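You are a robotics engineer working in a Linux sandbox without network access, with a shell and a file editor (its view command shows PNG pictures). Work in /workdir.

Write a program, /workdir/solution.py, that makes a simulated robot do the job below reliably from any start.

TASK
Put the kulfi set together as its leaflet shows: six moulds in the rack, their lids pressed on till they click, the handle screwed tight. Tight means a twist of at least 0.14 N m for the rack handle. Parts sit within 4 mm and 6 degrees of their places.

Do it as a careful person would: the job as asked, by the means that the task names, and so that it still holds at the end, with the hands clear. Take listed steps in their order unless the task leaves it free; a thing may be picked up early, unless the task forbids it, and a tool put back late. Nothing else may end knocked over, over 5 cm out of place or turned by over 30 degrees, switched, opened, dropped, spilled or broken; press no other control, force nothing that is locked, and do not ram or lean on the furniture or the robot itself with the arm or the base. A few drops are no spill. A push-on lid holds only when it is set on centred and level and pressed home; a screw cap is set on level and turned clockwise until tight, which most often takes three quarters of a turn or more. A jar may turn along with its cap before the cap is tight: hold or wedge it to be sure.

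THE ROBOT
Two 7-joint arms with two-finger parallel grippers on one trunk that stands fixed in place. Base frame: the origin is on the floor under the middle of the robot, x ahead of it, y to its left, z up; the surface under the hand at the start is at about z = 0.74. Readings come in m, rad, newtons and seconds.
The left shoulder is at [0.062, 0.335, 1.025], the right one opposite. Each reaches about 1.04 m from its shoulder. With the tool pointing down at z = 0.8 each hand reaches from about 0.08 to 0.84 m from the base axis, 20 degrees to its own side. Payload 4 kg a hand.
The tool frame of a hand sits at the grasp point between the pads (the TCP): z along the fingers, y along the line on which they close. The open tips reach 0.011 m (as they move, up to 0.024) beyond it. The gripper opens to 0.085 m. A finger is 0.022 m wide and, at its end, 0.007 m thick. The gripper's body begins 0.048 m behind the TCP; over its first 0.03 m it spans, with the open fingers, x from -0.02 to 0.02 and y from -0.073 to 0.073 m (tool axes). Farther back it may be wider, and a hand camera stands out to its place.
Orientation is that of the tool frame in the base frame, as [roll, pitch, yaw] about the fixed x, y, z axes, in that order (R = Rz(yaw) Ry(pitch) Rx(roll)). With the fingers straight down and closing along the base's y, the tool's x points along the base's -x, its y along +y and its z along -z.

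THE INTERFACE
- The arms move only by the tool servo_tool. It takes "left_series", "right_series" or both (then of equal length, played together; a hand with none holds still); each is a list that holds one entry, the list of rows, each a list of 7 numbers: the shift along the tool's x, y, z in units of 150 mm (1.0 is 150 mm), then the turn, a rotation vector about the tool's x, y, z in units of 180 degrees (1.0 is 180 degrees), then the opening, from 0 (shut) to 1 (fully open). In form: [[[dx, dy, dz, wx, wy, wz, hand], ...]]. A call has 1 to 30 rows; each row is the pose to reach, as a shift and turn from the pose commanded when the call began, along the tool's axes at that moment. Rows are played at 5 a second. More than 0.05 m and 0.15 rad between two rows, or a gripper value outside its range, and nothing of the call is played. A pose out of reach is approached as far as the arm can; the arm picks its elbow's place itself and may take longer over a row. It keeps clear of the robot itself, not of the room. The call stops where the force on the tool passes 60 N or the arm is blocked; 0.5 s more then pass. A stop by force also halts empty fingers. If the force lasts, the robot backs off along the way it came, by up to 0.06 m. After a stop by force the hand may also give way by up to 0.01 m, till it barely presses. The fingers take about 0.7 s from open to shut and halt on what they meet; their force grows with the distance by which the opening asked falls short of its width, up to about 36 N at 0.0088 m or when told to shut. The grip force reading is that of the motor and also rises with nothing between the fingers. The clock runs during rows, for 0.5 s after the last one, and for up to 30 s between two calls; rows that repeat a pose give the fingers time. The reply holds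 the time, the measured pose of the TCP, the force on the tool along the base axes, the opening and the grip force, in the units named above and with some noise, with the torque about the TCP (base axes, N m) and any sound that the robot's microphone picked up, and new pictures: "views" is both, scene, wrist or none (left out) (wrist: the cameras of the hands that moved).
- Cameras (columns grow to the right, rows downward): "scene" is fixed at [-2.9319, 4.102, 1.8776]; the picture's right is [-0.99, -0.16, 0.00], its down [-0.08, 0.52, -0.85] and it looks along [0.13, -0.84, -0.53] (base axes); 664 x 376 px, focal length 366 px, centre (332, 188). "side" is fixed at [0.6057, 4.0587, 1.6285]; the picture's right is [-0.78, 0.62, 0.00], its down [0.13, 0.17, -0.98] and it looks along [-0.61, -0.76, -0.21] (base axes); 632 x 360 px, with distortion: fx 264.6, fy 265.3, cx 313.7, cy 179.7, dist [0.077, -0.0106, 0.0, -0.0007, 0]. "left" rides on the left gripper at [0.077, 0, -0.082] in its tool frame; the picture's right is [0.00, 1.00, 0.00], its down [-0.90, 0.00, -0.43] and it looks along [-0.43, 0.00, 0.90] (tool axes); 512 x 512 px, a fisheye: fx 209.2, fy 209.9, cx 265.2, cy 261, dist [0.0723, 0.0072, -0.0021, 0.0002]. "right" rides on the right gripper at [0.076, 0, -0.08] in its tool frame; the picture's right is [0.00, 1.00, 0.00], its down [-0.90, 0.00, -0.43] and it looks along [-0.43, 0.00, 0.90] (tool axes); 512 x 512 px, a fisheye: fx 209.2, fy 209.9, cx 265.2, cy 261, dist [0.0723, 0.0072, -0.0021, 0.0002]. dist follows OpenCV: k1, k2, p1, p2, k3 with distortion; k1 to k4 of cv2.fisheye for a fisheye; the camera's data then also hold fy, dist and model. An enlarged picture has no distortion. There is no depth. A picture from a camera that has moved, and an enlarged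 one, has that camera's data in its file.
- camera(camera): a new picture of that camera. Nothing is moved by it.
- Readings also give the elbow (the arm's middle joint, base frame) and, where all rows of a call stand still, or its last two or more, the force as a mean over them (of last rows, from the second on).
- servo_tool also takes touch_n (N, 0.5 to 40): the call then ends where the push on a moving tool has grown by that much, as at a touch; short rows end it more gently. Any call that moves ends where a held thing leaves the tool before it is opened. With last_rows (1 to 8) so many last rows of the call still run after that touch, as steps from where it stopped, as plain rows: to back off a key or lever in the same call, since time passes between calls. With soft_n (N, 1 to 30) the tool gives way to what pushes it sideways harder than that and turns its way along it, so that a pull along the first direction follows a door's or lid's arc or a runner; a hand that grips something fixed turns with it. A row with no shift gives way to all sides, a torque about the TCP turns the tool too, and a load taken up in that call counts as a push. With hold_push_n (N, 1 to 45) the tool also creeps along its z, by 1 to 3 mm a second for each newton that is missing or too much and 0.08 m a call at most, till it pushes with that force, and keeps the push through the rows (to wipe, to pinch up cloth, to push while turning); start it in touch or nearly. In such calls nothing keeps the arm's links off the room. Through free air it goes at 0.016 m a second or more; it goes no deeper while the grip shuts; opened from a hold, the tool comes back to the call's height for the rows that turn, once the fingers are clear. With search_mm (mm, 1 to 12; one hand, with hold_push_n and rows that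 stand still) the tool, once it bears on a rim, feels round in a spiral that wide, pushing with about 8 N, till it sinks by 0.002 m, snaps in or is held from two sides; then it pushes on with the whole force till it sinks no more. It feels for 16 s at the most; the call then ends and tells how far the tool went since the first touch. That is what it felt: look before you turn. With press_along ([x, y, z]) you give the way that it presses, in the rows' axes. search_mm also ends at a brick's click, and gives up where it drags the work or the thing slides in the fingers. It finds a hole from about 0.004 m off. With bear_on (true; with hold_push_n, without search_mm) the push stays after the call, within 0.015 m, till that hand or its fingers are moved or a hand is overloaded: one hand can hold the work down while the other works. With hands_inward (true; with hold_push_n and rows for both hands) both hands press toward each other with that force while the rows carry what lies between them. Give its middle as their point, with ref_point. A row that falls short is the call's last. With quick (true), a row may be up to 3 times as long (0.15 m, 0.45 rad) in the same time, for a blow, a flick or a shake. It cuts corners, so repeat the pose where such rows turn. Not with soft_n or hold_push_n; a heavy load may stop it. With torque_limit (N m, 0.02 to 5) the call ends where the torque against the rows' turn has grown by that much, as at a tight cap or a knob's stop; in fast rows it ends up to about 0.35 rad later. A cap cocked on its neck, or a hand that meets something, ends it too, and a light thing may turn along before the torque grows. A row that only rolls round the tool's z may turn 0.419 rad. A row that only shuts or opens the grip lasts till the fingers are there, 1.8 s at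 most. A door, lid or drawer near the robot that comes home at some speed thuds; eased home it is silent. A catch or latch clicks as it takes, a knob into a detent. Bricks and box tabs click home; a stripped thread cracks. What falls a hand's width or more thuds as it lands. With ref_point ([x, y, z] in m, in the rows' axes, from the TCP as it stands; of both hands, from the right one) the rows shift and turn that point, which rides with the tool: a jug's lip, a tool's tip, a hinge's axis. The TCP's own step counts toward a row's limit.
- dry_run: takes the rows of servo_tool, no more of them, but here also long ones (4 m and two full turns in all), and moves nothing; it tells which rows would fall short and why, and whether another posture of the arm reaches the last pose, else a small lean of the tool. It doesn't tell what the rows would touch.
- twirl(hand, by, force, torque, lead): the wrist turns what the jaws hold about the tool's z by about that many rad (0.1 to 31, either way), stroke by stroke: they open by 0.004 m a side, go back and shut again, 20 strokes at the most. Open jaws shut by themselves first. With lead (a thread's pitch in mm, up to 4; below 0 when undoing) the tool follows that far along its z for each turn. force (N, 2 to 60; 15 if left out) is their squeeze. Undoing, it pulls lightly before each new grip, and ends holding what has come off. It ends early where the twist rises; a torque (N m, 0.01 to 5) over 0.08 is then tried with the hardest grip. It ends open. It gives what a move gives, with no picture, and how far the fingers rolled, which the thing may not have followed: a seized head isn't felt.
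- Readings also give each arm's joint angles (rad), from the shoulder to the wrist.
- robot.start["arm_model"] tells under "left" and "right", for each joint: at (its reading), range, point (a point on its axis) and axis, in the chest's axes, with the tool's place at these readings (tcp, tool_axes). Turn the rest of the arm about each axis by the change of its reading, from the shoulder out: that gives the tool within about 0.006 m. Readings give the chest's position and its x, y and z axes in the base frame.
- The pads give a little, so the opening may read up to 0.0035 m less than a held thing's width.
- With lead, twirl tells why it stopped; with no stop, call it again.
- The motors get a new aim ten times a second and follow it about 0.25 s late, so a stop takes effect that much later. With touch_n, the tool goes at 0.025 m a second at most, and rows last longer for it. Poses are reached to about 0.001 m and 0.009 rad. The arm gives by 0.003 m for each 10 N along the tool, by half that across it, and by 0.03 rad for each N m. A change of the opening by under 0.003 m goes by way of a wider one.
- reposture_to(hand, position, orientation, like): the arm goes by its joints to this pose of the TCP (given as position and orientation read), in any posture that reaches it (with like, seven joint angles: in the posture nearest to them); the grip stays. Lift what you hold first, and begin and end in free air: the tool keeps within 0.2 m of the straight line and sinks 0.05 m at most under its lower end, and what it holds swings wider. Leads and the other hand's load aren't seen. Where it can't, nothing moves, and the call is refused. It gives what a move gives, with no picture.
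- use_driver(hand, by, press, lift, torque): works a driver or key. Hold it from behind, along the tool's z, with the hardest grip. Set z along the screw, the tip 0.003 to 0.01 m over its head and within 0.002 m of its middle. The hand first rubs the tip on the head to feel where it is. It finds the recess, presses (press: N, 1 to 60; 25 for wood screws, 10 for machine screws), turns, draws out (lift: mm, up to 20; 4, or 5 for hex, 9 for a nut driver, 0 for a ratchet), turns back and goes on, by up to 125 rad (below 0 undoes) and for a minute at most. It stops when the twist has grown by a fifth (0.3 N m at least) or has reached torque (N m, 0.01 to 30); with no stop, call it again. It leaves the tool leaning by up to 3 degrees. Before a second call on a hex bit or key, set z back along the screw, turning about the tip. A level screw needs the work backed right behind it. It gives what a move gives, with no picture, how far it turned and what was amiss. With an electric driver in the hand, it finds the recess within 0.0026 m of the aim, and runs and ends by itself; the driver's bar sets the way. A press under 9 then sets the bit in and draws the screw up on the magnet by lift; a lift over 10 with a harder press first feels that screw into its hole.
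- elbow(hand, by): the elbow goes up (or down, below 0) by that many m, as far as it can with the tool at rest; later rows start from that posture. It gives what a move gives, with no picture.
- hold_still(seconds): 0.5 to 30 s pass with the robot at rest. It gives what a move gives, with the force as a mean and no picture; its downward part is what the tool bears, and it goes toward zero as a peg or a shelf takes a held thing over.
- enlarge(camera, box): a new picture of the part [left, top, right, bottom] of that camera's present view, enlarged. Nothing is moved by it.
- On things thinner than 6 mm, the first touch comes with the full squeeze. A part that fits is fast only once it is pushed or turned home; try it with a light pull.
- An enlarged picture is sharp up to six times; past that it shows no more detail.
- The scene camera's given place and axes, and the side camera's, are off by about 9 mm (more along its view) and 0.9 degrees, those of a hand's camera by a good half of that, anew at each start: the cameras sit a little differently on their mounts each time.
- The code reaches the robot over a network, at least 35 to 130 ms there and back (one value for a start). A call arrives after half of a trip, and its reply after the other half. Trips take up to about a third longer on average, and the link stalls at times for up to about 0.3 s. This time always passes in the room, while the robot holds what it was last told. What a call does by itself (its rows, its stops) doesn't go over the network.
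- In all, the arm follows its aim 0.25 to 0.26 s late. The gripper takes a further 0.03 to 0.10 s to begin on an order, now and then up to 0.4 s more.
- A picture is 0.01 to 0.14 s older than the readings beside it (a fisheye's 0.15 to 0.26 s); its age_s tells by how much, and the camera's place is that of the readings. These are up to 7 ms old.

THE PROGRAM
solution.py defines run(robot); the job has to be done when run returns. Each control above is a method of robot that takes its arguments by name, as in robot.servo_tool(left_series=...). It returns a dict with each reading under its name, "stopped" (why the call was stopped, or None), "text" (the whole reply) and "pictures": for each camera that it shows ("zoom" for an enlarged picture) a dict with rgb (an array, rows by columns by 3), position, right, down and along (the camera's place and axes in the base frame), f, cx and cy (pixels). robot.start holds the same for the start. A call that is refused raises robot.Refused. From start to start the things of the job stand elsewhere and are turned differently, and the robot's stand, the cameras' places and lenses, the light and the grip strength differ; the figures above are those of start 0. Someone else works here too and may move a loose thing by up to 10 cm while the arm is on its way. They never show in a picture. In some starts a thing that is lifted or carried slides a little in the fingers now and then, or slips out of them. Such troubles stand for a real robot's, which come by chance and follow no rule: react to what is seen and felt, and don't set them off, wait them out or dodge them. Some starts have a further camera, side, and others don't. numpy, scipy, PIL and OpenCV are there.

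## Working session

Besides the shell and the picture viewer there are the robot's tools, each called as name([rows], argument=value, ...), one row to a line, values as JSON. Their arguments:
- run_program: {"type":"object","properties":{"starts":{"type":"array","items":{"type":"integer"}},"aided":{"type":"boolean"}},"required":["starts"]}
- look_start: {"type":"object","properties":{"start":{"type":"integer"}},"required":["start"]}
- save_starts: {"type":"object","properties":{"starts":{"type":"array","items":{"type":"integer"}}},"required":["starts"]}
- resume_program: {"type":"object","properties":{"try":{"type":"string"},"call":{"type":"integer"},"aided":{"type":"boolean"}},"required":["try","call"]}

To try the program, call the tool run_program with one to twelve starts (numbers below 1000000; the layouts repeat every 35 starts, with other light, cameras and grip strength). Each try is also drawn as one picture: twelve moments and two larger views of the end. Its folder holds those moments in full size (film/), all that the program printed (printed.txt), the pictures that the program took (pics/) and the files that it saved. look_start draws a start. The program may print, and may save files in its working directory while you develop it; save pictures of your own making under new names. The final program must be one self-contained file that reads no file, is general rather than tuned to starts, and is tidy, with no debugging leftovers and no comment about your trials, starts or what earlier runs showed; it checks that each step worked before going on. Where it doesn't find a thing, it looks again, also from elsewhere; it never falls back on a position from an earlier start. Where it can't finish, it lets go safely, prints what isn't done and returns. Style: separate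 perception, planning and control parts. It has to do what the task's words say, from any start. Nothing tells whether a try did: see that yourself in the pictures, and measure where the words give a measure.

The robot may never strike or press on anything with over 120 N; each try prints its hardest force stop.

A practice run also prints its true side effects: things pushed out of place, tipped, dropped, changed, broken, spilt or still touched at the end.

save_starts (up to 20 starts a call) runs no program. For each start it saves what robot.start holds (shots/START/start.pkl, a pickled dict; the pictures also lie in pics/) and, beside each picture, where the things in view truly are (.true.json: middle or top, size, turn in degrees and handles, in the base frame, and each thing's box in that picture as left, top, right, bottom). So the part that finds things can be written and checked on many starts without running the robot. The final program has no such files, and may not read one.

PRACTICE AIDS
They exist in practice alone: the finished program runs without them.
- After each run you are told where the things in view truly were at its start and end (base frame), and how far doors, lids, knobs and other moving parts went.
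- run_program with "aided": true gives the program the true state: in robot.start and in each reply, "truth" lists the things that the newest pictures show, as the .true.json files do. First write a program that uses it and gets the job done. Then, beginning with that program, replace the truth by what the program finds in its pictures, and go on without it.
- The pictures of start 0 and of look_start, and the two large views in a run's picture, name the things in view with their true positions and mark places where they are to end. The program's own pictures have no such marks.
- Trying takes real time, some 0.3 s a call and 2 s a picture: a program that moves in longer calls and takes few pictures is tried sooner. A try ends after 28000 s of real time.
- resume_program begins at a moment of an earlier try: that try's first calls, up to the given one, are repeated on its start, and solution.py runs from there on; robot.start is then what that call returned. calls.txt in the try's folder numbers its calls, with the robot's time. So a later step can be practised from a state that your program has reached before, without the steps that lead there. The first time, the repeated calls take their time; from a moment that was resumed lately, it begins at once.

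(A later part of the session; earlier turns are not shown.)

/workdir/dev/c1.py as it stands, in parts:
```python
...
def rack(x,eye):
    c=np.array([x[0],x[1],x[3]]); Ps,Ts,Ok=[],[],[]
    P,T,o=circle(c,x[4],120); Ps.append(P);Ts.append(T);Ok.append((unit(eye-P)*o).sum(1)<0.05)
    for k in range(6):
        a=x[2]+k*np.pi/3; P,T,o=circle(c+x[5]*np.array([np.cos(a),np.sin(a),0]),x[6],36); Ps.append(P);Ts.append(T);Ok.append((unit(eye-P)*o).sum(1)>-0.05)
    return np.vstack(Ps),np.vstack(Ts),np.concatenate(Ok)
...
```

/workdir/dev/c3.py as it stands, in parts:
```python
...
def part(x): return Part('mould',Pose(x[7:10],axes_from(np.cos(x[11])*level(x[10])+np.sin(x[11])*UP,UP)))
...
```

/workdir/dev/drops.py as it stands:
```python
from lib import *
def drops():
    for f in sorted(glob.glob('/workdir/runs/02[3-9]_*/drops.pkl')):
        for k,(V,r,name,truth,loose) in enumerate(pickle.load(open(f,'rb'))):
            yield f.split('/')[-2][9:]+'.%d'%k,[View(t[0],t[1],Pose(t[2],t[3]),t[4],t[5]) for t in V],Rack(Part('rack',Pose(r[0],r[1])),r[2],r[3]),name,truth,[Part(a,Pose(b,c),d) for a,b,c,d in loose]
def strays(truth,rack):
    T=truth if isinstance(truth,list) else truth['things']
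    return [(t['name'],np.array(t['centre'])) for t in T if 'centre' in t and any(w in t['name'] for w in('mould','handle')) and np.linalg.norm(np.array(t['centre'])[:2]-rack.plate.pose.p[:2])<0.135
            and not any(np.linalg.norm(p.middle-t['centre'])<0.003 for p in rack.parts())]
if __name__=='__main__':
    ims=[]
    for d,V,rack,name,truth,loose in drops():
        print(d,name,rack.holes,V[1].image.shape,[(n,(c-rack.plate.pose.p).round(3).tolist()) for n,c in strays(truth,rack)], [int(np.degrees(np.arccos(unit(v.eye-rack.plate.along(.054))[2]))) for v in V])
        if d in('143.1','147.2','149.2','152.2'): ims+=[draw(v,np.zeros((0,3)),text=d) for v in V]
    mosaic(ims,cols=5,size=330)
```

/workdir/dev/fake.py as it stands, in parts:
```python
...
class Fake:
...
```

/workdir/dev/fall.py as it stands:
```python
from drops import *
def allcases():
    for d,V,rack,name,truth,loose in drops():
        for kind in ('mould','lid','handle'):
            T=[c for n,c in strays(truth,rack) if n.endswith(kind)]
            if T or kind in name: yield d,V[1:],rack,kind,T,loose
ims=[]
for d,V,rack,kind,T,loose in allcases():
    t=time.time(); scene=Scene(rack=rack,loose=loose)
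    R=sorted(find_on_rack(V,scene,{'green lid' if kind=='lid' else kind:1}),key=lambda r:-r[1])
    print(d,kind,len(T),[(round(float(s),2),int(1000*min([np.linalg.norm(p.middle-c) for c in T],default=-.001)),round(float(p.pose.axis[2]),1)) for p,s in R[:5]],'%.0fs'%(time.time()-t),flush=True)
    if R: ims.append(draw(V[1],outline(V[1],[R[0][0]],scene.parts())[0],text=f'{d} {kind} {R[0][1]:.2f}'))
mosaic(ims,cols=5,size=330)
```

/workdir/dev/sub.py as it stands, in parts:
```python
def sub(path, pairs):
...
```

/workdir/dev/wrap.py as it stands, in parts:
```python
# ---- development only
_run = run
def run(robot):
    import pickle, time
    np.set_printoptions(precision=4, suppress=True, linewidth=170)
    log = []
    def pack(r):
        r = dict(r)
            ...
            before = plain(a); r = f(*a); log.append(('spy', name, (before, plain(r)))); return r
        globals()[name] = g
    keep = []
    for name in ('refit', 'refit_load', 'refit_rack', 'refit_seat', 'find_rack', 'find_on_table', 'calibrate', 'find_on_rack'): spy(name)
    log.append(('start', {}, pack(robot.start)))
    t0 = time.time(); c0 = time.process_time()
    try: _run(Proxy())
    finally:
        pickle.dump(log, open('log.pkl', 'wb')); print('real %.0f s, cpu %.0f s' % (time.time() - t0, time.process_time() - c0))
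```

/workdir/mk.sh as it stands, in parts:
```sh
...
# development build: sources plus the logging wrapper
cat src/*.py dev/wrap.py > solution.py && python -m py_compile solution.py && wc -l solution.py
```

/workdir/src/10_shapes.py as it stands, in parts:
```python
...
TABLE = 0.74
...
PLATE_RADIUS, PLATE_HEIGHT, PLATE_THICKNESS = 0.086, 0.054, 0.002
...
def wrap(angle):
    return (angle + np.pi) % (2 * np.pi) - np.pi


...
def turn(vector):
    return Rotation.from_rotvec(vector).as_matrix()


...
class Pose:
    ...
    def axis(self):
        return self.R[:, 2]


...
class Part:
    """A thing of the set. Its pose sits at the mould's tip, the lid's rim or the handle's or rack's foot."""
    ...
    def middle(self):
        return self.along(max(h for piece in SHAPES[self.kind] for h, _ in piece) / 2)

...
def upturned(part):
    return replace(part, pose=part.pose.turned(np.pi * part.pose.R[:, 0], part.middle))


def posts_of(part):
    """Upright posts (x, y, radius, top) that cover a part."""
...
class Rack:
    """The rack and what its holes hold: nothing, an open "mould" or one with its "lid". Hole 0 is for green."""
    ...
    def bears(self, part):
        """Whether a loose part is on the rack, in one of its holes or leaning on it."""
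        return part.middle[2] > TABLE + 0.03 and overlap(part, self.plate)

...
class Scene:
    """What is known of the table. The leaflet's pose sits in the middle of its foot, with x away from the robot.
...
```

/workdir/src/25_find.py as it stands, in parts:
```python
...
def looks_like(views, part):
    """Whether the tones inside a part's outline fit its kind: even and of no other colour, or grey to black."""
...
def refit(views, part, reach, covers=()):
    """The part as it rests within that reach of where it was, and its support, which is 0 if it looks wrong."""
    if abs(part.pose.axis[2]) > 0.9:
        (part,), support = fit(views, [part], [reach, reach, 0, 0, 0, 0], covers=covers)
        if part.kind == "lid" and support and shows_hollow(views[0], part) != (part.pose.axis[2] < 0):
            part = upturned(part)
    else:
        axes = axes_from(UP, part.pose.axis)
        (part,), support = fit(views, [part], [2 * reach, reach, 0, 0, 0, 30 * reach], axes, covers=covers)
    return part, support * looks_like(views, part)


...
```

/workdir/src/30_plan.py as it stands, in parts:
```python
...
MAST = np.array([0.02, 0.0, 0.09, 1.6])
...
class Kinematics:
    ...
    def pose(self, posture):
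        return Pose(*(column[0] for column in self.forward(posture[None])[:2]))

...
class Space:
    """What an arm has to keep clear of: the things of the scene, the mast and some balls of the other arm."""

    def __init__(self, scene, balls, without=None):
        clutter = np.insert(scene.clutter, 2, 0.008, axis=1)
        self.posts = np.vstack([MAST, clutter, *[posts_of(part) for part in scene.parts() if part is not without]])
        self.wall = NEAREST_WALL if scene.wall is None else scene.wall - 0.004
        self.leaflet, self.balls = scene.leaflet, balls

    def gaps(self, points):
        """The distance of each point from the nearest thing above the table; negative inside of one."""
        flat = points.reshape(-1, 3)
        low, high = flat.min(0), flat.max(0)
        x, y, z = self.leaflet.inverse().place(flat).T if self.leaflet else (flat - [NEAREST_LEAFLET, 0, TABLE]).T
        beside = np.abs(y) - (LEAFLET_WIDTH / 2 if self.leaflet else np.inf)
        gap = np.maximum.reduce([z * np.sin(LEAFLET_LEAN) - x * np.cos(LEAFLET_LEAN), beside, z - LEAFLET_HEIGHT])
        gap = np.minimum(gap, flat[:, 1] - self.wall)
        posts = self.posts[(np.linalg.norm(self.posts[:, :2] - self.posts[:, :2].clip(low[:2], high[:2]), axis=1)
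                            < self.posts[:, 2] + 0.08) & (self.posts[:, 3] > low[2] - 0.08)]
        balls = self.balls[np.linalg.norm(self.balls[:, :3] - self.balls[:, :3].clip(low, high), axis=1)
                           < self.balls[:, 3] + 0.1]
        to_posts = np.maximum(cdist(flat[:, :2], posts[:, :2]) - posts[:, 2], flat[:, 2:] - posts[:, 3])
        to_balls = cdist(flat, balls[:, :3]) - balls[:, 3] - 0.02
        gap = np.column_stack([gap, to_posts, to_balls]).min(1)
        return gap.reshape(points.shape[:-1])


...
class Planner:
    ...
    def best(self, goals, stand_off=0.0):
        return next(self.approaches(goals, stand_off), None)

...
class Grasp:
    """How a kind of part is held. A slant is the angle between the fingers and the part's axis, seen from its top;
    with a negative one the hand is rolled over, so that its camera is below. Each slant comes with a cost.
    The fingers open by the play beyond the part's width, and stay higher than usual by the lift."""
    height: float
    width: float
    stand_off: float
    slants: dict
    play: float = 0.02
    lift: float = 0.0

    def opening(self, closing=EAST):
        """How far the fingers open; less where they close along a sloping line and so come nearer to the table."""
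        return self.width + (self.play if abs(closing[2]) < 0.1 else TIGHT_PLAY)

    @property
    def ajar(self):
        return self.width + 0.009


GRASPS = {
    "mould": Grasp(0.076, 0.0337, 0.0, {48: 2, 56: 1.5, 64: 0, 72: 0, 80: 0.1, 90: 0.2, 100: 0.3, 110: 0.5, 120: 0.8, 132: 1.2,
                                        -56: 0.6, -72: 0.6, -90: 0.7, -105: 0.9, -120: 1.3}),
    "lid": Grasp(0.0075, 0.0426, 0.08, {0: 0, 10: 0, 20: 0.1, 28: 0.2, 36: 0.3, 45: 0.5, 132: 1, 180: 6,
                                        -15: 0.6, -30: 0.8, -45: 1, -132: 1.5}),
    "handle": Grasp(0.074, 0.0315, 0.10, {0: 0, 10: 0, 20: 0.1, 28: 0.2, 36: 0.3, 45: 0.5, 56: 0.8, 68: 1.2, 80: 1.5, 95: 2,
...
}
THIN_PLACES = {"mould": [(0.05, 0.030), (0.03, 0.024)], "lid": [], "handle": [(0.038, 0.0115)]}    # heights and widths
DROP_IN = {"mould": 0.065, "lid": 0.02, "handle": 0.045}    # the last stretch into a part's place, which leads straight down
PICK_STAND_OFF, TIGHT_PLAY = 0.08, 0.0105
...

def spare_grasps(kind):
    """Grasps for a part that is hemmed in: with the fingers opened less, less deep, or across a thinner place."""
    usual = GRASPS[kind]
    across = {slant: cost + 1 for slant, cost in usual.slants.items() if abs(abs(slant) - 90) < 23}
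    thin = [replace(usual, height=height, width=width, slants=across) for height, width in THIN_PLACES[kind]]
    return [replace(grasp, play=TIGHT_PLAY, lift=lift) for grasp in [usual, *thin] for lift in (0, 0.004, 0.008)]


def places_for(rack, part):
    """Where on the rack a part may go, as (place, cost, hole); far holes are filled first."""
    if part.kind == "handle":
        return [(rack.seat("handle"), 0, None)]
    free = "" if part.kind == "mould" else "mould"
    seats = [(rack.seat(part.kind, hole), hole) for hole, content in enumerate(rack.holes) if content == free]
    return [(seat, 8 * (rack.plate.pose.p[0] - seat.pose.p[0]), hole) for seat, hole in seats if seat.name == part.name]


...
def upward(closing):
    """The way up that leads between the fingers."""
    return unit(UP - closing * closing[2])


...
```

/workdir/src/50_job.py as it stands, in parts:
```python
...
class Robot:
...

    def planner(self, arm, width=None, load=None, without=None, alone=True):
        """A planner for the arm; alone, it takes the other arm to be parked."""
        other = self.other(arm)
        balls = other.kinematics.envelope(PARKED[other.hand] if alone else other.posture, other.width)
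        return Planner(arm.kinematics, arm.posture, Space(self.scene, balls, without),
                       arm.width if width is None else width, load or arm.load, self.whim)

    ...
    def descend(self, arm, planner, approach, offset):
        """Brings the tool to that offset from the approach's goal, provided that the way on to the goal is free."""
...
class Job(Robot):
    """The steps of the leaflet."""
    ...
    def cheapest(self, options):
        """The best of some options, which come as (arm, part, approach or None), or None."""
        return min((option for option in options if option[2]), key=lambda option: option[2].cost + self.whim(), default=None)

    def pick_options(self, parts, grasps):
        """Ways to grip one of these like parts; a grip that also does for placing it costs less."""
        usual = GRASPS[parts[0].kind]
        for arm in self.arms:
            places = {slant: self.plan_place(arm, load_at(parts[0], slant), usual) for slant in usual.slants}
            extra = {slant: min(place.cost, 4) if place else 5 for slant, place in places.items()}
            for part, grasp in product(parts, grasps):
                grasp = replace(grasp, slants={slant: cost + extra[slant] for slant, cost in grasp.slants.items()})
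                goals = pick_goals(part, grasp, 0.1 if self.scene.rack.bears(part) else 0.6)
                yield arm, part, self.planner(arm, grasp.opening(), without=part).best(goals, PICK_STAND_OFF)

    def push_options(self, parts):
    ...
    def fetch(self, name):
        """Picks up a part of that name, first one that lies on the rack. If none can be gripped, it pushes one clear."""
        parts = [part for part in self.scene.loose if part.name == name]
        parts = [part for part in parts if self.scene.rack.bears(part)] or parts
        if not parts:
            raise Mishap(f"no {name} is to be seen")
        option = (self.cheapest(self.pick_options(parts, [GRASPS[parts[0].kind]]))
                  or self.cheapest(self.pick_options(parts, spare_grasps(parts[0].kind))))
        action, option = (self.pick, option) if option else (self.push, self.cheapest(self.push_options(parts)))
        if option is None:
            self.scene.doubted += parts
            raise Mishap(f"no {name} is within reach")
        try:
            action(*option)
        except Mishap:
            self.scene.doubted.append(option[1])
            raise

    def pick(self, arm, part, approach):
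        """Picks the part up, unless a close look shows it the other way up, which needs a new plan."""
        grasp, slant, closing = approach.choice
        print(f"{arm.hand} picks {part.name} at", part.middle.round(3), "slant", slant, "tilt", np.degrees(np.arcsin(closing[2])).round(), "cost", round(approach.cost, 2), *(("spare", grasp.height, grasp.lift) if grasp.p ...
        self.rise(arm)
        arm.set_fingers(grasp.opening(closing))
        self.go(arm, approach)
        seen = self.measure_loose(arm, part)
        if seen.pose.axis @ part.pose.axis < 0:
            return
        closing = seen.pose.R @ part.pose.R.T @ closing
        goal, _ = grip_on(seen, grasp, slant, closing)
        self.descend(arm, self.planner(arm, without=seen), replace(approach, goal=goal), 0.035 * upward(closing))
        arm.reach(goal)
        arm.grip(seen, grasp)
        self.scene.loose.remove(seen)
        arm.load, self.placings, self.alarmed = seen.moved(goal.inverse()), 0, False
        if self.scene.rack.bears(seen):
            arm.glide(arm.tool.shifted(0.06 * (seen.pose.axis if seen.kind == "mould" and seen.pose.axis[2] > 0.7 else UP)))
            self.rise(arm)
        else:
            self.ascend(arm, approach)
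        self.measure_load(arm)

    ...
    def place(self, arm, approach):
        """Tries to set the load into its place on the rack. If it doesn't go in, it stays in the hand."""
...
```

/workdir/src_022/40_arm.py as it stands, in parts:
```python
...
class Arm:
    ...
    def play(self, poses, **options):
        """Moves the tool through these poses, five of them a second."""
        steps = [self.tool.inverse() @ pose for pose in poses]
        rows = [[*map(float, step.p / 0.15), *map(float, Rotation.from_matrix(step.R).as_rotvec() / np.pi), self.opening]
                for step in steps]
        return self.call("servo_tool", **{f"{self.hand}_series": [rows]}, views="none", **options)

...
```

```bash
cd /workdir && cat > dev/ed.py <<'EOF'
from sub import sub
sub('src/30_plan.py', [
('''    """What an arm has to keep clear of: the things of the scene, the mast and some balls of the other arm."""

    def __init__(self, scene, balls, without=None):
        clutter = np.insert(scene.clutter, 2, 0.008, axis=1)
        self.posts = np.vstack([MAST, clutter, *[posts_of(part) for part in scene.parts() if part is not without]])
''','''    """What an arm has to keep clear of: the things of the scene, the mast and some balls of the other arm.

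    The parts of the set may be counted on to give way by so much.
    """

    def __init__(self, scene, balls, without=None, give=0.0):
        parts = [posts_of(part) - give * np.array([0, 0, 1, 0.5]) for part in scene.parts() if part is not without]
        self.posts = np.vstack([MAST, np.insert(scene.clutter, 2, 0.008, axis=1), *parts])
'''),
('''    The fingers open by the play beyond the part's width, and stay higher than usual by the lift."""''',
 '''    The fingers open by the play beyond the part's width, stay higher than usual by the lift,
    and may nudge other parts aside by the give."""'''),
('''    lift: float = 0.0
''','''    lift: float = 0.0
    give: float = 0.0
'''),
('''(0.03, 0.024)]''','''(0.035, 0.0255), (0.02, 0.021)]'''),
(('def spare_grasps','def places_for'),
'''def grasp_tiers(kind, on_rack):
    """Lists of grasps, to be tried in turn. After the usual one come those for a part that is hemmed in: with the fingers
    opened less, less deep, or across a thinner place. On the rack they may at last brush the moulds, which have some play."""
    usual = GRASPS[kind]
    across = {slant: cost + 1 for slant, cost in usual.slants.items() if abs(abs(slant) - 90) < 23}
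    thin = [replace(usual, height=height, width=width, slants=across) for height, width in THIN_PLACES[kind]]
    spare = [replace(grasp, play=TIGHT_PLAY, lift=lift) for grasp in [usual, *thin] for lift in (0, 0.004, 0.008)]
    return [[usual], spare] + [[replace(grasp, give=give) for grasp in spare] for give in (0.004, 0.008) if on_rack]


'''),
])
sub('src/50_job.py', [
('''load=None, without=None, alone=True):''','''load=None, without=None, give=0.0, alone=True):'''),
('''Space(self.scene, balls, without),''','''Space(self.scene, balls, without, give),'''),
('''                yield arm, part, self.planner(arm, grasp.opening(), without=part).best(goals, PICK_STAND_OFF)
''','''                yield arm, part, self.planner(arm, grasp.opening(), without=part, give=grasp.give).best(goals, PICK_STAND_OFF)
'''),
('''        option = (self.cheapest(self.pick_options(parts, [GRASPS[parts[0].kind]]))
                  or self.cheapest(self.pick_options(parts, spare_grasps(parts[0].kind))))
''','''        tiers = grasp_tiers(parts[0].kind, self.scene.rack.bears(parts[0]))
        option = next(filter(None, (self.cheapest(self.pick_options(parts, grasps)) for grasps in tiers)), None)
'''),
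('''        self.descend(arm, self.planner(arm, without=seen), replace(approach, goal=goal), 0.035 * upward(closing))
''','''        planner = self.planner(arm, without=seen, give=grasp.give)
        self.descend(arm, planner, replace(approach, goal=goal), 0.035 * upward(closing))
'''),
('''grasp.height, grasp.lift) if''','''grasp.height, grasp.lift, grasp.give) if'''),
])
sub('src/25_find.py', [
('''    return part, support * looks_like(views, part)
''','''    return part, support * (part.middle[2] > TABLE + PLATE_HEIGHT or looks_like(views, part))
'''),
('''and its support, which is 0 if it looks wrong."""''','''and its support; 0 if it looks wrong on the table."""'''),
])
sub('dev/wrap.py', [
('''_run = run
''','''_run = run
_print = print
def print(*a, **k):
    with open('all.txt', 'a') as f: _print(*a, **k, file=f)
    if str(a[0] if a else '').startswith(('Look', 'Done', 'Not', 'CHAOS', 'The ', 'real')): _print(*a, **k)
'''),
("""print('real %.0f s, cpu %.0f s' % (time.time() - t0, time.process_time() - c0))""",
 """print('real %.0f s, cpu %.0f s, %d MB' % (time.time() - t0, time.process_time() - c0, __import__('resource').getrusage(0).ru_maxrss / 1000))"""),
])
EOF
python dev/ed.py; ./mk.sh; cat dev/fake.py dev/g8.py | head -70
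```

```text
2119 solution.py
"""kinematic stand-in for planning tests"""
from lib import *
class Fake:
    class Refused(Exception): pass
    def __init__(s,n):
        s.start=pickle.load(open(f'/workdir/shots/{n}/start.pkl','rb')); s.r={k:v for k,v in s.start.items() if k!='pictures'}; s.r['stopped']=None; s.r['text']=''
        s.K={h:Kinematics(s.start['arm_model'][h],np.array(s.start['chest position'])) for h in HANDS}; s.t=0; s.n=0
    def setq(s,h,q):
        P=s.K[h].pose(q); s.r[h+'_joint angles']=q; s.r[h+'_position']=P.p; s.r[h+'_orientation']=Rotation.from_matrix(P.R).as_euler('xyz')
    def reposture_to(s,hand,position,orientation,like):
        s.t+=1+2.9*np.abs(np.array(like)-s.r[hand+'_joint angles']).max(); s.n+=1; s.setq(hand,np.array(like)); return dict(s.r)
    def hold_still(s,seconds): s.t+=seconds; return dict(s.r)
    def servo_tool(s,views=None,left_series=None,right_series=None,**k):
        for h,ser in (('left',left_series),('right',right_series)):
            if not ser: continue
            q=np.array(s.r[h+'_joint angles']); P=s.K[h].pose(q); assert len(ser[0])<=30
            for row in ser[0]:
                row=np.array(row); q,m=s.K[h].settle(q[None],P@Pose(row[:3]*.15,turn(row[3:6]*np.pi))); q=q[0]
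                if m[0]>2e-3 or s.K[h].slack(q)<0.02: print('   !! short',h,m,s.K[h].slack(q))
            s.setq(h,q); s.r[h+'_grip_width']=max(row[6]*0.085,getattr(s,'thing',0) if row[6]==0 else 0); s.t+=.5+.2*len(ser[0]); s.n+=1
        return dict(s.r)
    def camera(s,camera): return dict(s.r,pictures=s.start['pictures'])
    def enlarge(s,camera,box): return dict(s.r,pictures={'zoom':s.start['pictures'][camera]})
from fake import *
import lib
def cases(d,part=slice(None)):
    L=load_log(d); R=[a[0][0] for a,r in spies(L,'refit_rack') if 'dist' not in a[0][0].picture]
    for (views,scene,loads),old in spies(L,'find_loose','',part):
        C=[v for v in R if 0<v.index-views[5].index<60]
        if C and len(views)==6: yield L,C[0],views,scene,loads
def plan(L,n,scene,name):
    R=Fake(n%35); R.start=dict(L[0][2]); R.r.update({k:v for k,v in R.start.items() if k!='pictures'}); j=Job(R); j.scene=scene; t=time.time()
    def show(what):
        def f(arm,part,ap):
            c=ap.choice; print('  ',what,arm.hand,round(ap.cost,2),ap.goal.axis,c if what=='drag' else (c[0].height,c[0].play,c[0].lift,c[1],c[2]),'cpu',round(time.time()-t))
        return f
    j.pick=show('pick'); j.push=show('drag')
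    try: j.fetch(name)
    except Mishap as m: print('  ',m)
if __name__=='__main__':
  for n,ks,name in ((40,(-2,-1),'mould'),(41,(-6,-5),'handle'),(44,(0,1,2),'mould')):
    C=list(cases(f'018_start{n}'))
    for k in ks:
        L,close,views,scene,loads=C[k]; t=time.time()
        if n==41: scene.rack=replace(scene.rack,holes=('lid',)*6,turned=None)
        scene.loose=find_loose(views,close,scene,loads); scene.clutter=find_clutter(views,scene)
        print(n,k,round(time.time()-t),[(p.name,p.middle.round(3).tolist()) for p in scene.loose if p.name==name])
        plan(L,n,scene,name)
    del C
```

```bash
cd /workdir && cat > dev/k6.py <<'EOF'
from fake import *
for d,r,p in pickle.load(open('dev/stuck.pkl','rb')):
    rack=Rack(Part('rack',Pose(r[0],r[1])),r[2]); part0=Part(p[0],Pose(p[1],p[2]),p[3])
    for part in ([part0,upturned(part0)] if part0.kind=='lid' else [part0]):
        j=Job(Fake(int(d)%35)); j.scene=Scene(-0.5,Pose(np.array([0.9,-.15,.74])),rack,[part]); t=time.time()
        def show(arm,part,ap):
            c=ap.choice; print(d,part.name,part.pose.axis.round(1),arm.hand,round(ap.cost,2),ap.goal.axis.round(2),(c[0].height,c[0].lift,c[0].give,c[1],c[2].round(2)),'cpu',round(time.time()-t),flush=True)
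        j.pick=show; j.push=lambda *a: print(d,'push')
        try: j.fetch(part.name)
        except Mishap as m: print(d,m,round(time.time()-t))
EOF
python dev/k6.py; python dev/fall.py | grep -v "on rack" | cut -c1-75
```

```text
140 green lid [ 0.2  0.2 -1. ] right 13.38 [ 0.18  0.24 -0.96] (0.0075, 0.004, 0.008, 180, array([-0.46, -0.84, -0.29])) cpu 6
140 green lid [-0.2 -0.2  1. ] right 2.04 [ 0.01 -0.06 -1.  ] (0.0075, 0, 0.008, 20, array([ 0.87, -0.49,  0.04])) cpu 8
142 yellow lid [-0.  -0.3  0.9] left 3.09 [-0.05 -0.14 -0.99] (0.0075, 0.008, 0.008, 28, array([ 0.99, -0.15, -0.02])) cpu 9
142 yellow lid [ 0.   0.3 -0.9] left 7.75 [-0.09 -0.47 -0.88] (0.0075, 0.008, 0.008, 132, array([-0.99,  0.15,  0.02])) cpu 7
145 green lid [0.1 0.3 1. ] right 3.27 [-0.05 -0.27 -0.96] (0.0075, 0.004, 0.004, 0, array([ 0.55,  0.8 , -0.25])) cpu 6
145 green lid [-0.1 -0.3 -1. ] right 13.5 [-0.05 -0.27 -0.96] (0.0075, 0.004, 0.004, 180, array([-0.55, -0.8 ,  0.25])) cpu 5
151 yellow lid [ 0.9  0.3 -0. ] right 7.57 [ 0.62  0.22 -0.75] (0.0075, 0.0, 0.0, 132, array([-0.34,  0.94, -0.  ])) cpu 1
151 yellow lid [-0.9 -0.3  0. ] right 3.47 [ 0.66  0.24 -0.72] (0.0075, 0.0, 0.0, 45, array([ 0.34, -0.94, -0.  ])) cpu 1
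154 mould [ 0.9 -0.4  0.1] right 5.04 [-0.04  0.02 -1.  ] (0.02, 0.008, 0.0, 80, array([ 0.43,  0.9 , -0.  ])) cpu 3
157 no yellow lid is within reach 3
157 no yellow lid is within reach 3
140.0 mould 0 [(0.32, -1, -0.7), (0.24, -1, -1.0)] 12s
143.0 mould 1 [(0.74, 0, 1.0)] 9s
143.1 mould 1 [(0.68, 1, 1.0)] 10s
143.1 lid 1 [(0.83, 2, -1.0), (0.81, 0, 1.0)] 9s
144.0 mould 0 [(0.4, -1, -0.6), (0.36, -1, -0.0)] 10s
147.0 mould 1 [(0.79, 1, 1.0)] 9s
147.1 mould 1 [(0.84, 1, 1.0), (0.67, 59, 1.0), (0.63, 54, 1.0)] 10s
147.1 lid 1 [(0.8, 0, -0.9), (0.79, 1, 1.0), (0.62, 1, -0.9)] 10s
147.2 mould 1 [(0.8, 1, 0.9), (0.4, 60, -0.4)] 10s
147.2 lid 1 [] 10s
147.2 handle 1 [(0.68, 0, 0.2), (0.44, 70, 1.0), (0.41, 73, 0.9), (0.34, 59
149.0 mould 0 [(0.79, -1, 0.1)] 9s
149.1 lid 1 [(0.94, 2, 1.0), (0.94, 1, -1.0)] 9s
149.2 lid 1 [(0.52, 2, 1.0), (0.51, 1, -1.0)] 9s
149.2 handle 1 [(0.74, 2, 1.0), (0.5, 3, -1.0), (0.44, 67, 0.9), (0.41, 18,
149.3 mould 0 [(0.64, -1, 0.0), (0.47, -1, -1.0)] 10s
149.3 lid 1 [(0.51, 2, 1.0), (0.5, 1, -1.0)] 9s
149.3 handle 1 [(0.8, 1, 1.0), (0.54, 4, -1.0), (0.45, 63, 1.0), (0.37, 157
152.0 mould 1 [(0.74, 1, 1.0)] 9s
152.1 mould 1 [(0.77, 1, 1.0)] 9s
152.1 lid 1 [(0.82, 2, -1.0), (0.81, 1, 1.0)] 9s
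152.2 mould 1 [(0.76, 1, 1.0)] 9s
152.2 lid 1 [(0.82, 1, 1.0), (0.82, 2, -1.0)] 9s
152.2 handle 1 [(0.76, 63, 0.9), (0.73, 1, 0.1), (0.42, 59, 0.8)] 15s
153.0 mould 0 [(0.28, -1, -0.6), (0.27, -1, -0.5), (0.27, -1, -1.0)] 11s
```

```bash
cd /workdir && ls && cat mk.sh && wc -l src/*.py && grep -c CHAOS solution.py; ls runs | tail -20
```

```text
__pycache__
dev
mk.sh
pics
runs
shots
solution.py
src
src_014
src_018
src_022
start0
#!/bin/bash
# development build: sources plus the logging wrapper
cat src/*.py dev/wrap.py > solution.py && python -m py_compile solution.py && wc -l solution.py
    17 src/00_head.py
   244 src/10_shapes.py
   228 src/20_view.py
   444 src/25_find.py
   480 src/30_plan.py
   126 src/40_arm.py
   533 src/50_job.py
  2072 total
1
023_start140
023_start141
023_start143
023_start144
023_start146
023_start147
023_start149
023_start150
023_start152
023_start153
024_start140
024_start142
024_start143
024_start145
024_start147
024_start148
024_start151
024_start154
024_start155
024_start157
```

```bash
cd /workdir && cat src/00_head.py src/10_shapes.py src/20_view.py
```

```text
"""Puts the kulfi set together: six moulds into the rack, their lids on, the handle screwed tight.

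The file has four parts: the shapes of the things, perception, planning and control.
Lengths are in m, angles in rad and forces in N, in the base frame unless said otherwise.
"""
from contextlib import suppress
from dataclasses import dataclass, field, replace
from functools import cached_property, lru_cache, partial
from itertools import product

import cv2
import numpy as np
from scipy import ndimage
from scipy.optimize import least_squares
from scipy.spatial.distance import cdist
from scipy.spatial.transform import Rotation

# ======================================================================================
# Geometry and the shapes of the things
# ======================================================================================

EAST, NORTH, UP = np.eye(3)
TABLE = 0.74
HANDS = ("right", "left")
SPINS = np.radians(np.arange(0, 360, 15))

# The leaflet's steps 3 to 5; seen from above the colours also follow anticlockwise in this order.
COLOURS = ("green", "yellow", "pink")

PLATE_RADIUS, PLATE_HEIGHT, PLATE_THICKNESS = 0.086, 0.054, 0.002
RING_RADIUS, HOLE_RADIUS = 0.058, 0.0152
MOULD_SEAT, LID_SEAT = 0.004, 0.0815
STUD_RADIUS, STUD_HEIGHT, THREAD_LENGTH, THREAD_ANGLE = 0.004, 0.012, 0.008, 6.4 * 2 * np.pi
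MOULD_LENGTH, MOULD_RADIUS = 0.086, 0.0175
LID_HEIGHT, LID_RADIUS = 0.015, 0.0215
HANDLE_LENGTH, KNOB_RADIUS = 0.086, 0.016
LEAFLET_WIDTH, LEAFLET_HEIGHT, LEAFLET_LEAN = 0.42, 0.265, 0.47

# Every part is turned about its z. It is a list of convex pieces, each a list of (height, radius).
SHAPES = {
    "mould": [[(0.0, 0.0053), (0.0018, 0.007), (0.073, MOULD_RADIUS), (MOULD_LENGTH, MOULD_RADIUS)]],
    "lid": [[(0.0, LID_RADIUS), (0.0135, LID_RADIUS), (LID_HEIGHT, 0.020)]],
    "handle": [[(0.062, KNOB_RADIUS), (0.084, KNOB_RADIUS), (HANDLE_LENGTH, 0.0145)],
               [(0.015, 0.006), (0.062, 0.006)],
               [(0.0, 0.014), (0.002, 0.014), (0.015, 0.006)]],
    "rack": [[(PLATE_HEIGHT - PLATE_THICKNESS, PLATE_RADIUS), (PLATE_HEIGHT, PLATE_RADIUS)],
             [(PLATE_HEIGHT, STUD_RADIUS), (PLATE_HEIGHT + STUD_HEIGHT, STUD_RADIUS)]],
}
# On its side: the slope of a part's axis and the height of its middle.
LYING = {"mould": (0.118, 0.0122), "lid": (0.0, LID_RADIUS), "handle": (0.03, 0.0153)}


def unit(v):
    v = np.asarray(v, float)
    return v / np.maximum(np.linalg.norm(v, axis=-1, keepdims=True), 1e-12)


def wrap(angle):
    return (angle + np.pi) % (2 * np.pi) - np.pi


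def level(heading):
    """The horizontal direction(s) of that heading."""
    heading = np.asarray(heading, float)
    return np.stack([np.cos(heading), np.sin(heading), np.zeros_like(heading)], -1)


def heading_of(v):
    return np.arctan2(v[1], v[0])


def turn(vector):
    return Rotation.from_rotvec(vector).as_matrix()


def axes_from(z, x):
    """Axes whose z is the given one and whose x is as near as can be to the given one."""
    z = unit(z)
    x = unit(x - z * (x @ z))
    return np.stack([x, np.cross(z, x), z], 1)


@dataclass(frozen=True, eq=False)
class Pose:
    p: np.ndarray
    R: np.ndarray = field(default_factory=lambda: np.eye(3))

    def __matmul__(self, other):
        return Pose(self.p + self.R @ other.p, self.R @ other.R)

    def inverse(self):
        return Pose(-self.R.T @ self.p, self.R.T)

    def place(self, points):
        return self.p + np.asarray(points) @ self.R.T

    def shifted(self, by):
        return Pose(self.p + by, self.R)

    def turned(self, vector, about):
        spin = turn(vector)
        return Pose(about + spin @ (self.p - about), spin @ self.R)

    def toward(self, other, share):
        spin = Rotation.from_matrix(other.R @ self.R.T).as_rotvec()
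        return Pose(self.p + share * (other.p - self.p), turn(share * spin) @ self.R)

    def angle_to(self, other):
        return Rotation.from_matrix(other.R @ self.R.T).magnitude()

    @property
    def axis(self):
        return self.R[:, 2]


@dataclass(eq=False)
class Part:
    """A thing of the set. Its pose sits at the mould's tip, the lid's rim or the handle's or rack's foot."""
    kind: str
    pose: Pose
    colour: str = ""

    @property
    def name(self):
        return f"{self.colour} {self.kind}".strip()

    @property
    def middle(self):
        return self.along(max(h for piece in SHAPES[self.kind] for h, _ in piece) / 2)

    def moved(self, by):
        """The part carried along by a pose."""
        return replace(self, pose=by @ self.pose)

    def along(self, height):
        return self.pose.p + height * self.pose.axis

    def pieces(self, count):
        """For each convex piece, points on its circles."""
        ring = level(np.arange(count) * 2 * np.pi / count)
        return [self.pose.place(np.vstack([r * ring + h * UP for h, r in piece])) for piece in SHAPES[self.kind]]


def sloping(kind, middle, heading, slope, colour=""):
    """A part with its middle at that point and its top toward that heading, raised by the slope."""
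    part = Part(kind, Pose(np.zeros(3), turn(heading * UP) @ turn((np.pi / 2 - slope) * NORTH)), colour)
    return part.moved(Pose(middle - part.middle))


def lying(kind, x, y, heading, colour=""):
    slope, height = LYING[kind]
    return sloping(kind, [x, y, TABLE + height], heading, slope, colour)


def standing(kind, x, y, heading=0.0, colour=""):
    return Part(kind, Pose(np.array([x, y, TABLE]), turn(heading * UP)), colour)


def upturned(part):
    return replace(part, pose=part.pose.turned(np.pi * part.pose.R[:, 0], part.middle))


def posts_of(part):
    """Upright posts (x, y, radius, top) that cover a part."""
    posts = []
    for piece in SHAPES[part.kind]:
        heights, radii = np.transpose(piece)
        lean = np.linalg.norm(part.pose.axis[:2])
        count = 2 + int(max(lean, -part.pose.axis[2]) * np.ptp(heights) / 0.008)
        for height in np.linspace(heights[0], heights[-1], count):
            middle, radius = part.along(height), np.interp(height, heights, radii)
            posts.append([*middle[:2], radius, middle[2] + lean * radius])
    return posts


def overlap(part, other):
    """Whether two parts overlap as seen from above."""
    a, b = np.array(posts_of(part)), np.array(posts_of(other))
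    return (cdist(a[:, :2], b[:, :2]) < a[:, None, 2] + b[:, 2] - 0.006).any()


def coincide(part, other):
    return part.kind == other.kind and np.linalg.norm(part.middle - other.middle) < 0.008


def hole_offset(hole):
    return RING_RADIUS * level(hole * np.pi / 3)


@dataclass(eq=False)
class Rack:
    """The rack and what its holes hold: nothing, an open "mould" or one with its "lid". Hole 0 is for green."""
    plate: Part
    holes: tuple = ("",) * 6
    turned: float = None    # the angle by which the handle has been screwed in, once it is on the stud

    def seat(self, kind, hole=None):
        """That part in its place on the rack; the handle as it stands on the stud before it is turned."""
        height = {"mould": MOULD_SEAT, "lid": LID_SEAT, "handle": PLATE_HEIGHT + THREAD_LENGTH}[kind]
        offset = height * UP + (0 if hole is None else hole_offset(hole))
        return Part(kind, self.plate.pose @ Pose(offset), COLOURS[hole % 3] if kind == "lid" else "")

    def bears(self, part):
        """Whether a loose part is on the rack, in one of its holes or leaning on it."""
        return part.middle[2] > TABLE + 0.03 and overlap(part, self.plate)

    def filled(self, hole, content):
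        return replace(self, holes=(*self.holes[:hole], content, *self.holes[hole + 1:]))

    @cached_property
    def handle(self):
        if self.turned is None:
            return None
        return self.seat("handle").moved(Pose(-UP * THREAD_LENGTH * min(1, self.turned / THREAD_ANGLE)))

    def parts(self):
        moulds = [self.seat("mould", hole) for hole, content in enumerate(self.holes) if content]
        lids = [self.seat("lid", hole) for hole, content in enumerate(self.holes) if content == "lid"]
        return [self.plate, *moulds, *lids] + [self.handle] * (self.handle is not None)


@dataclass(eq=False)
class Scene:
    """What is known of the table. The leaflet's pose sits in the middle of its foot, with x away from the robot.

    The doubted parts are those that a survey found, and that a closer look or a grip didn't bear out.
    """
    wall: float = None
    leaflet: Pose = None
    rack: Rack = None
    loose: list = field(default_factory=list)
    doubted: list = field(default_factory=list)
    clutter: np.ndarray = field(default_factory=lambda: np.zeros((0, 3)))

    def parts(self):
        return (self.rack.parts() if self.rack else []) + self.loose


def fingertip(width):
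    """How far the fingertips reach beyond the TCP; the fingers swing forward as they shut."""
    return np.sqrt(0.0572 ** 2 - (width / 2 - 0.0049) ** 2) - 0.0322


def finger_boxes(width):
    """The gripper as boxes [x0, x1, y0, y1, z0, z1] in the tool frame."""
    tip, half = fingertip(width), width / 2
    side = np.array([[-0.011, 0.011, half, half + 0.008, tip - 0.02, tip],
                     [-0.011, 0.011, half, half + 0.0135, tip - 0.0375, tip - 0.02],
                     [-0.0195, 0.0195, half, half + 0.031, tip - 0.056, tip - 0.036],
                     [-0.0195, 0.0195, 0.7 * half, max(half + 0.033, 0.056), -0.047, tip - 0.055]])
    other_side = side[:, [0, 1, 3, 2, 4, 5]] * [1, 1, -1, -1, 1, 1]
    palm = max(half + 0.033, 0.066)
    return np.vstack([side, other_side, [-0.0195, 0.0195, -palm, palm, -0.10, -0.046]])


WRIST_BOXES = np.array([[-0.038, 0.038, -0.034, 0.034, -0.19, -0.098],    # the gripper's base
                        [-0.053, -0.03, -0.017, 0.017, -0.116, -0.08],    # the box on its back
                        [0.06, 0.10, -0.016, 0.016, -0.12, -0.083],       # the camera
                        [0.04, 0.077, -0.046, 0.046, -0.168, -0.143]])    # the ledge behind the camera


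# ======================================================================================
# Perception
# ======================================================================================

class View:
    """A picture of a hand's camera. The mount is that camera's error: a shift and a turn in its own axes."""

    def __init__(self, picture, mount, tool, width, table=None, load=None):
        self.picture, self.tool, self.width, self.load = picture, tool, width, load
        self.image = cv2.GaussianBlur(picture["rgb"].astype(np.float32), (0, 0), 0.7)
        self.remount(mount)
        self.table = self.table_colour() if table is None else table

    def remount(self, mount):
        stated = Pose(np.array(self.picture["position"]),
                      np.stack([self.picture[k] for k in ("right", "down", "along")], 1))
        self.camera = stated @ Pose(mount[:3], turn(mount[3:]))
        self.eye, self.mount = self.camera.p, mount
        return self

    def project(self, points):
        return project(self.picture, (points - self.eye) @ self.camera.R)

    def sample(self, pixels, image=None):
        pixels = pixels.astype(np.float32)
        return cv2.remap(self.image if image is None else image, pixels[..., 0], pixels[..., 1],
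                         cv2.INTER_LINEAR, borderMode=cv2.BORDER_REPLICATE)

    def table_colour(self):
        """The logarithm of the table's colour round the camera's foot."""
        points = np.stack(np.meshgrid(*[np.linspace(-0.3, 0.3, 40)] * 2, [0]), -1)[:, :, 0] + [*self.eye[:2], TABLE]
        use = self.shows(points) & (points[..., 0] > 0.32) & (points[..., 1] > -0.46)
        if use.sum() < 20:
            return np.median(np.log(self.image + 4), (0, 1))
        return np.median(np.log(self.sample(self.project(points))[use] + 4), 0)

    def tone(self, points):
        """Brightness, redness and blueness against the table's, for a sheet of points."""
        red, green, blue = np.moveaxis(np.log(self.sample(self.project(points)) + 4) - self.table, 2, 0)
        return np.dstack([(red + green + blue) / 3, red - green, blue - (red + green) / 2]).astype(np.float32)

    def shows(self, points, margin=0.001):
        """Which points lie inside the picture and not behind the gripper or its load."""
        pixels = self.project(points)
        rows, columns = self.image.shape[:2]
        seen = (pixels.min(-1) > 3) & (pixels[..., 0] < columns - 4) & (pixels[..., 1] < rows - 4)
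        if "dist" in self.picture:
            seen &= np.linalg.norm(pixels - [self.picture["cx"], self.picture["cy"]], axis=-1) < 0.475 * columns
        to_tool = self.tool.inverse()
        eye = to_tool.place(self.eye)
        rays = to_tool.place(points) - eye
        rays = np.where(np.abs(rays) < 1e-9, 1e-9, rays)
        for box in finger_boxes(self.width):
            a, b = (box[0::2] - margin - eye) / rays, (box[1::2] + margin - eye) / rays
            enter, leave = np.minimum(a, b).max(-1), np.maximum(a, b).min(-1)
            seen &= (enter > np.minimum(leave, 1)) | (leave < 0)
        for piece in self.load.moved(self.tool).pieces(12) if self.load else []:
            seen &= ~hidden_by(self, hull_of(self, piece), points, 0.006)
        return seen


def project(lens, points):
    """Pixels of points that are given in the camera's own axes."""
    if "dist" in lens:
        radius = np.maximum(np.hypot(points[..., 0], points[..., 1]), 1e-9)
        angle = np.arctan2(radius, points[..., 2])
        scale = angle * np.polyval([*lens["dist"][::-1], 1], angle ** 2) / radius
    else:
        scale = 1 / np.maximum(points[..., 2], 1e-3)
    focal = [lens["f"], lens.get("fy", lens["f"])]
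    return points[..., :2] * scale[..., None] * focal + [lens["cx"] - 0.5, lens["cy"] - 0.5]


# ---------------------------------------------------------------- outlines of the parts

def hull_of(view, points):
    """The corners of the outline of a convex set of points, in order."""
    toward = axes_from(points.mean(0) - view.eye, np.array([0.6, 0.7, 0.4]))
    local = (points - view.eye) @ toward
    flat = (local[:, :2] / np.maximum(local[:, 2:], 1e-3)).astype(np.float32)
    return points[cv2.convexHull(flat, returnPoints=False)[:, 0]]


def hidden_by(view, hull, points, slack):
    """Which points lie behind that outline, or less than the slack beside it."""
    rays, corners = points - view.eye, hull - view.eye
    walls = unit(np.cross(corners, np.roll(corners, -1, 0)))
    walls *= np.sign(walls @ corners.mean(0))[:, None]
    return (rays @ walls.T).min(-1) > -slack


def strung(corners, spacing, sight=UP):
    """Points along a closed polygon, evenly spaced as seen along a line of sight, and its direction at each."""
    sides = np.roll(corners, -1, 0) - corners
    lengths = np.linalg.norm(np.cross(sides, sight), axis=1)
    ends = np.cumsum(lengths)
    at = np.arange(spacing / 2, ends[-1], spacing)
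    k = np.searchsorted(ends, at)
    return corners[k] + sides[k] * (1 - (ends[k] - at) / lengths[k])[:, None], unit(sides[k])


def circle(part, offset, radius, spacing):
    count = int(2 * np.pi * radius / spacing)
    out = level(np.arange(count) * 2 * np.pi / count) @ part.pose.R.T
    return part.pose.place(offset) + radius * out, np.cross(part.pose.axis, out), out


def outline(view, parts, covers=(), spacing=0.002):
    """The edges of these parts that the view should show: points, and the edge's direction at each."""
    pieces = [(part, piece) for part in [*parts, *covers] for piece in part.pieces(96 if part.kind == "rack" else 48)]
    hulls = [hull_of(view, piece) for _, piece in pieces]
    found = []
    for k, (part, piece) in enumerate(pieces):
        if part not in parts:
            continue
        plate = part.kind == "rack" and np.ptp(piece[:, 0]) > PLATE_RADIUS
        edges = [strung(hulls[k], spacing * (2 if plate else 1), unit(piece.mean(0) - view.eye))]
        if part.kind == "mould" and (view.eye - part.along(MOULD_LENGTH)) @ part.pose.axis > 0.02:
            points, ahead, _ = circle(part, MOULD_LENGTH * UP, MOULD_RADIUS - 0.0004, spacing)
            inner = hidden_by(view, hulls[k], points, -0.0012)
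            edges.append((points[inner], ahead[inner]))
        if plate:
            for hole in range(6):
                points, ahead, out = circle(part, hole_offset(hole) + PLATE_HEIGHT * UP, HOLE_RADIUS, spacing)
                sharp = (unit(view.eye - points) * out).sum(1) > -0.1
                edges.append((points[sharp], ahead[sharp]))
        points, ahead = (np.vstack(column) for column in zip(*edges))
        seen = view.shows(points)
        for j, (other, other_piece) in enumerate(pieces):
            if j == k:
                continue
            behind = hidden_by(view, hulls[j], points, 0.0007)
            if other.kind == "rack":
                behind &= points[:, 2] < other_piece[:, 2].max() + 0.003
            elif part.kind == "rack" or (part.kind, other.kind) == ("mould", "lid"):
                behind &= points[:, 2] < other_piece[:, 2].max()
            elif other is not part:
                behind &= np.linalg.norm(other.middle - view.eye) < np.linalg.norm(part.middle - view.eye)
            seen &= ~behind
        found.append((points[seen], ahead[seen]))
    return tuple(np.vstack(column) for column in zip(*found))


def share_in_sight(view, part, covers):
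    """The share of a part's outline that these other parts don't hide."""
    return len(outline(view, [part], covers)[0]) / max(1, len(outline(view, [part])[0]))


# ---------------------------------------------------------------- fitting outlines to edges

class EdgeSearch:
    """The edges that a picture has across an outline, up to so many pixels to either side of it."""

    def __init__(self, view, points, ahead, reach):
        self.pixels = view.project(points)
        tangents = unit(view.project(points + 1e-4 * ahead) - self.pixels)
        self.normals = tangents[:, ::-1] * [1, -1]
        steps = np.arange(-np.ceil(reach) - 1.5, np.ceil(reach) + 1.6, 0.5)
        lines = self.pixels[:, None] + steps[:, None] * self.normals[:, None]
        strips = np.stack([view.sample(lines + s * tangents[:, None]) for s in (-1.5, 0, 1.5)])
        colours = strips.mean(0)
        across = np.linalg.norm(colours[:, 3:] - colours[:, :-3], axis=2) / 1.5
        lengthwise = np.linalg.norm(strips[2] - strips[0], axis=2)[:, 1:-2] / 3
        contrast = across / (0.02 * colours.mean(2)[:, 1:-2] + 1.5)
        before, here, after = across[:, :-2], across[:, 1:-1], across[:, 2:]
        peak = (here >= before) & (here > after) & (here > 1.5 * lengthwise[:, 1:-1])
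        self.steps = steps[2:-3] + 0.25
        self.offsets = self.steps + 0.25 * (before - after) / np.minimum(before - 2 * here + after, -1e-6)
        self.strength = peak * (contrast ** 2 / (contrast ** 2 + 1))[:, 1:-1]

    def votes(self, shifts, blur):
        """The support for each row of shifts, a shift being a number of pixels for each point."""
        near = np.zeros_like(self.strength)
        for step in np.arange(-int(4 * blur), int(4 * blur) + 1):
            near = np.maximum(near, np.roll(self.strength, step, 1) * np.exp(-0.5 * (step / 2 / blur) ** 2))
        index = np.rint((shifts - self.steps[0]) * 2).astype(int)
        inside = (index >= 0) & (index < len(self.steps))
        return (near[np.arange(len(near)), np.clip(index, 0, len(self.steps) - 1)] * inside).sum(1)

    def nearest(self, blur):
        """For each point the offset of its best edge, and a weight for it."""
        weights = self.strength * np.exp(-0.5 * (self.steps / blur) ** 2)
        rows, best = np.arange(len(weights)), weights.argmax(1)
        return np.where(weights.max(1) > 0, self.offsets[rows, best], 0), weights[rows, best]


def fit(views, parts, play, axes=np.eye(3), pivot=None, covers=()):
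    """Moves the parts, as one body, onto the edges in the views.

    The play tells how far they may be off: three shifts and three turns in the given axes, about the pivot.
    Returns the moved parts and the share of their outline that lies on edges.
    """
    play = np.asarray(play, float)
    free = np.flatnonzero(play)
    basis = (np.kron(np.eye(2), axes) * play)[:, free]
    pivot = parts[0].middle if pivot is None else pivot
    random = np.random.default_rng(0)
    total, support = np.zeros(len(free)), 0.0
    for span in (1, 0.6, 0.3, 0.12, 0, 0, 0):
        searches, slopes = [], []
        for view in views:
            points, ahead = outline(view, parts, covers)
            if len(points) < 12:
                continue
            moves = basis[:3].T[:, None] + np.cross(basis[3:].T[:, None], points - pivot)
            drift = (view.project(points + 1e-3 * moves) - view.project(points)) / 1e-3
            reach = min(60, 3 + span * np.linalg.norm(drift, axis=(0, 2)).max())
            searches.append(EdgeSearch(view, points, ahead, reach))
            slopes.append((drift * searches[-1].normals).sum(2))
        if not searches:
            return parts, 0.0
        J = np.hstack(slopes)
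        if span:
            tries = np.vstack([np.zeros(len(free)), random.uniform(-span, span, (3000, len(free)))])
            blur = max(0.8, span * np.abs(J).mean() * 0.06 * len(free))
            votes = sum(search.votes(tries @ slope, blur) for search, slope in zip(searches, slopes))
            step = tries[(votes / J.shape[1] - 0.01 * ((total + tries) ** 2).sum(1)).argmax()]
        else:
            offsets, weights = np.hstack([search.nearest(1.0) for search in searches])
            step = np.linalg.solve((J * weights) @ J.T + 4 * np.eye(len(free)), (J * weights) @ offsets - 4 * total)
            support = weights.mean()
        total += step
        move = basis @ step
        parts = [replace(part, pose=part.pose.turned(move[3:], pivot).shifted(move[:3])) for part in parts]
        pivot = pivot + move[:3]
    return parts, support
```

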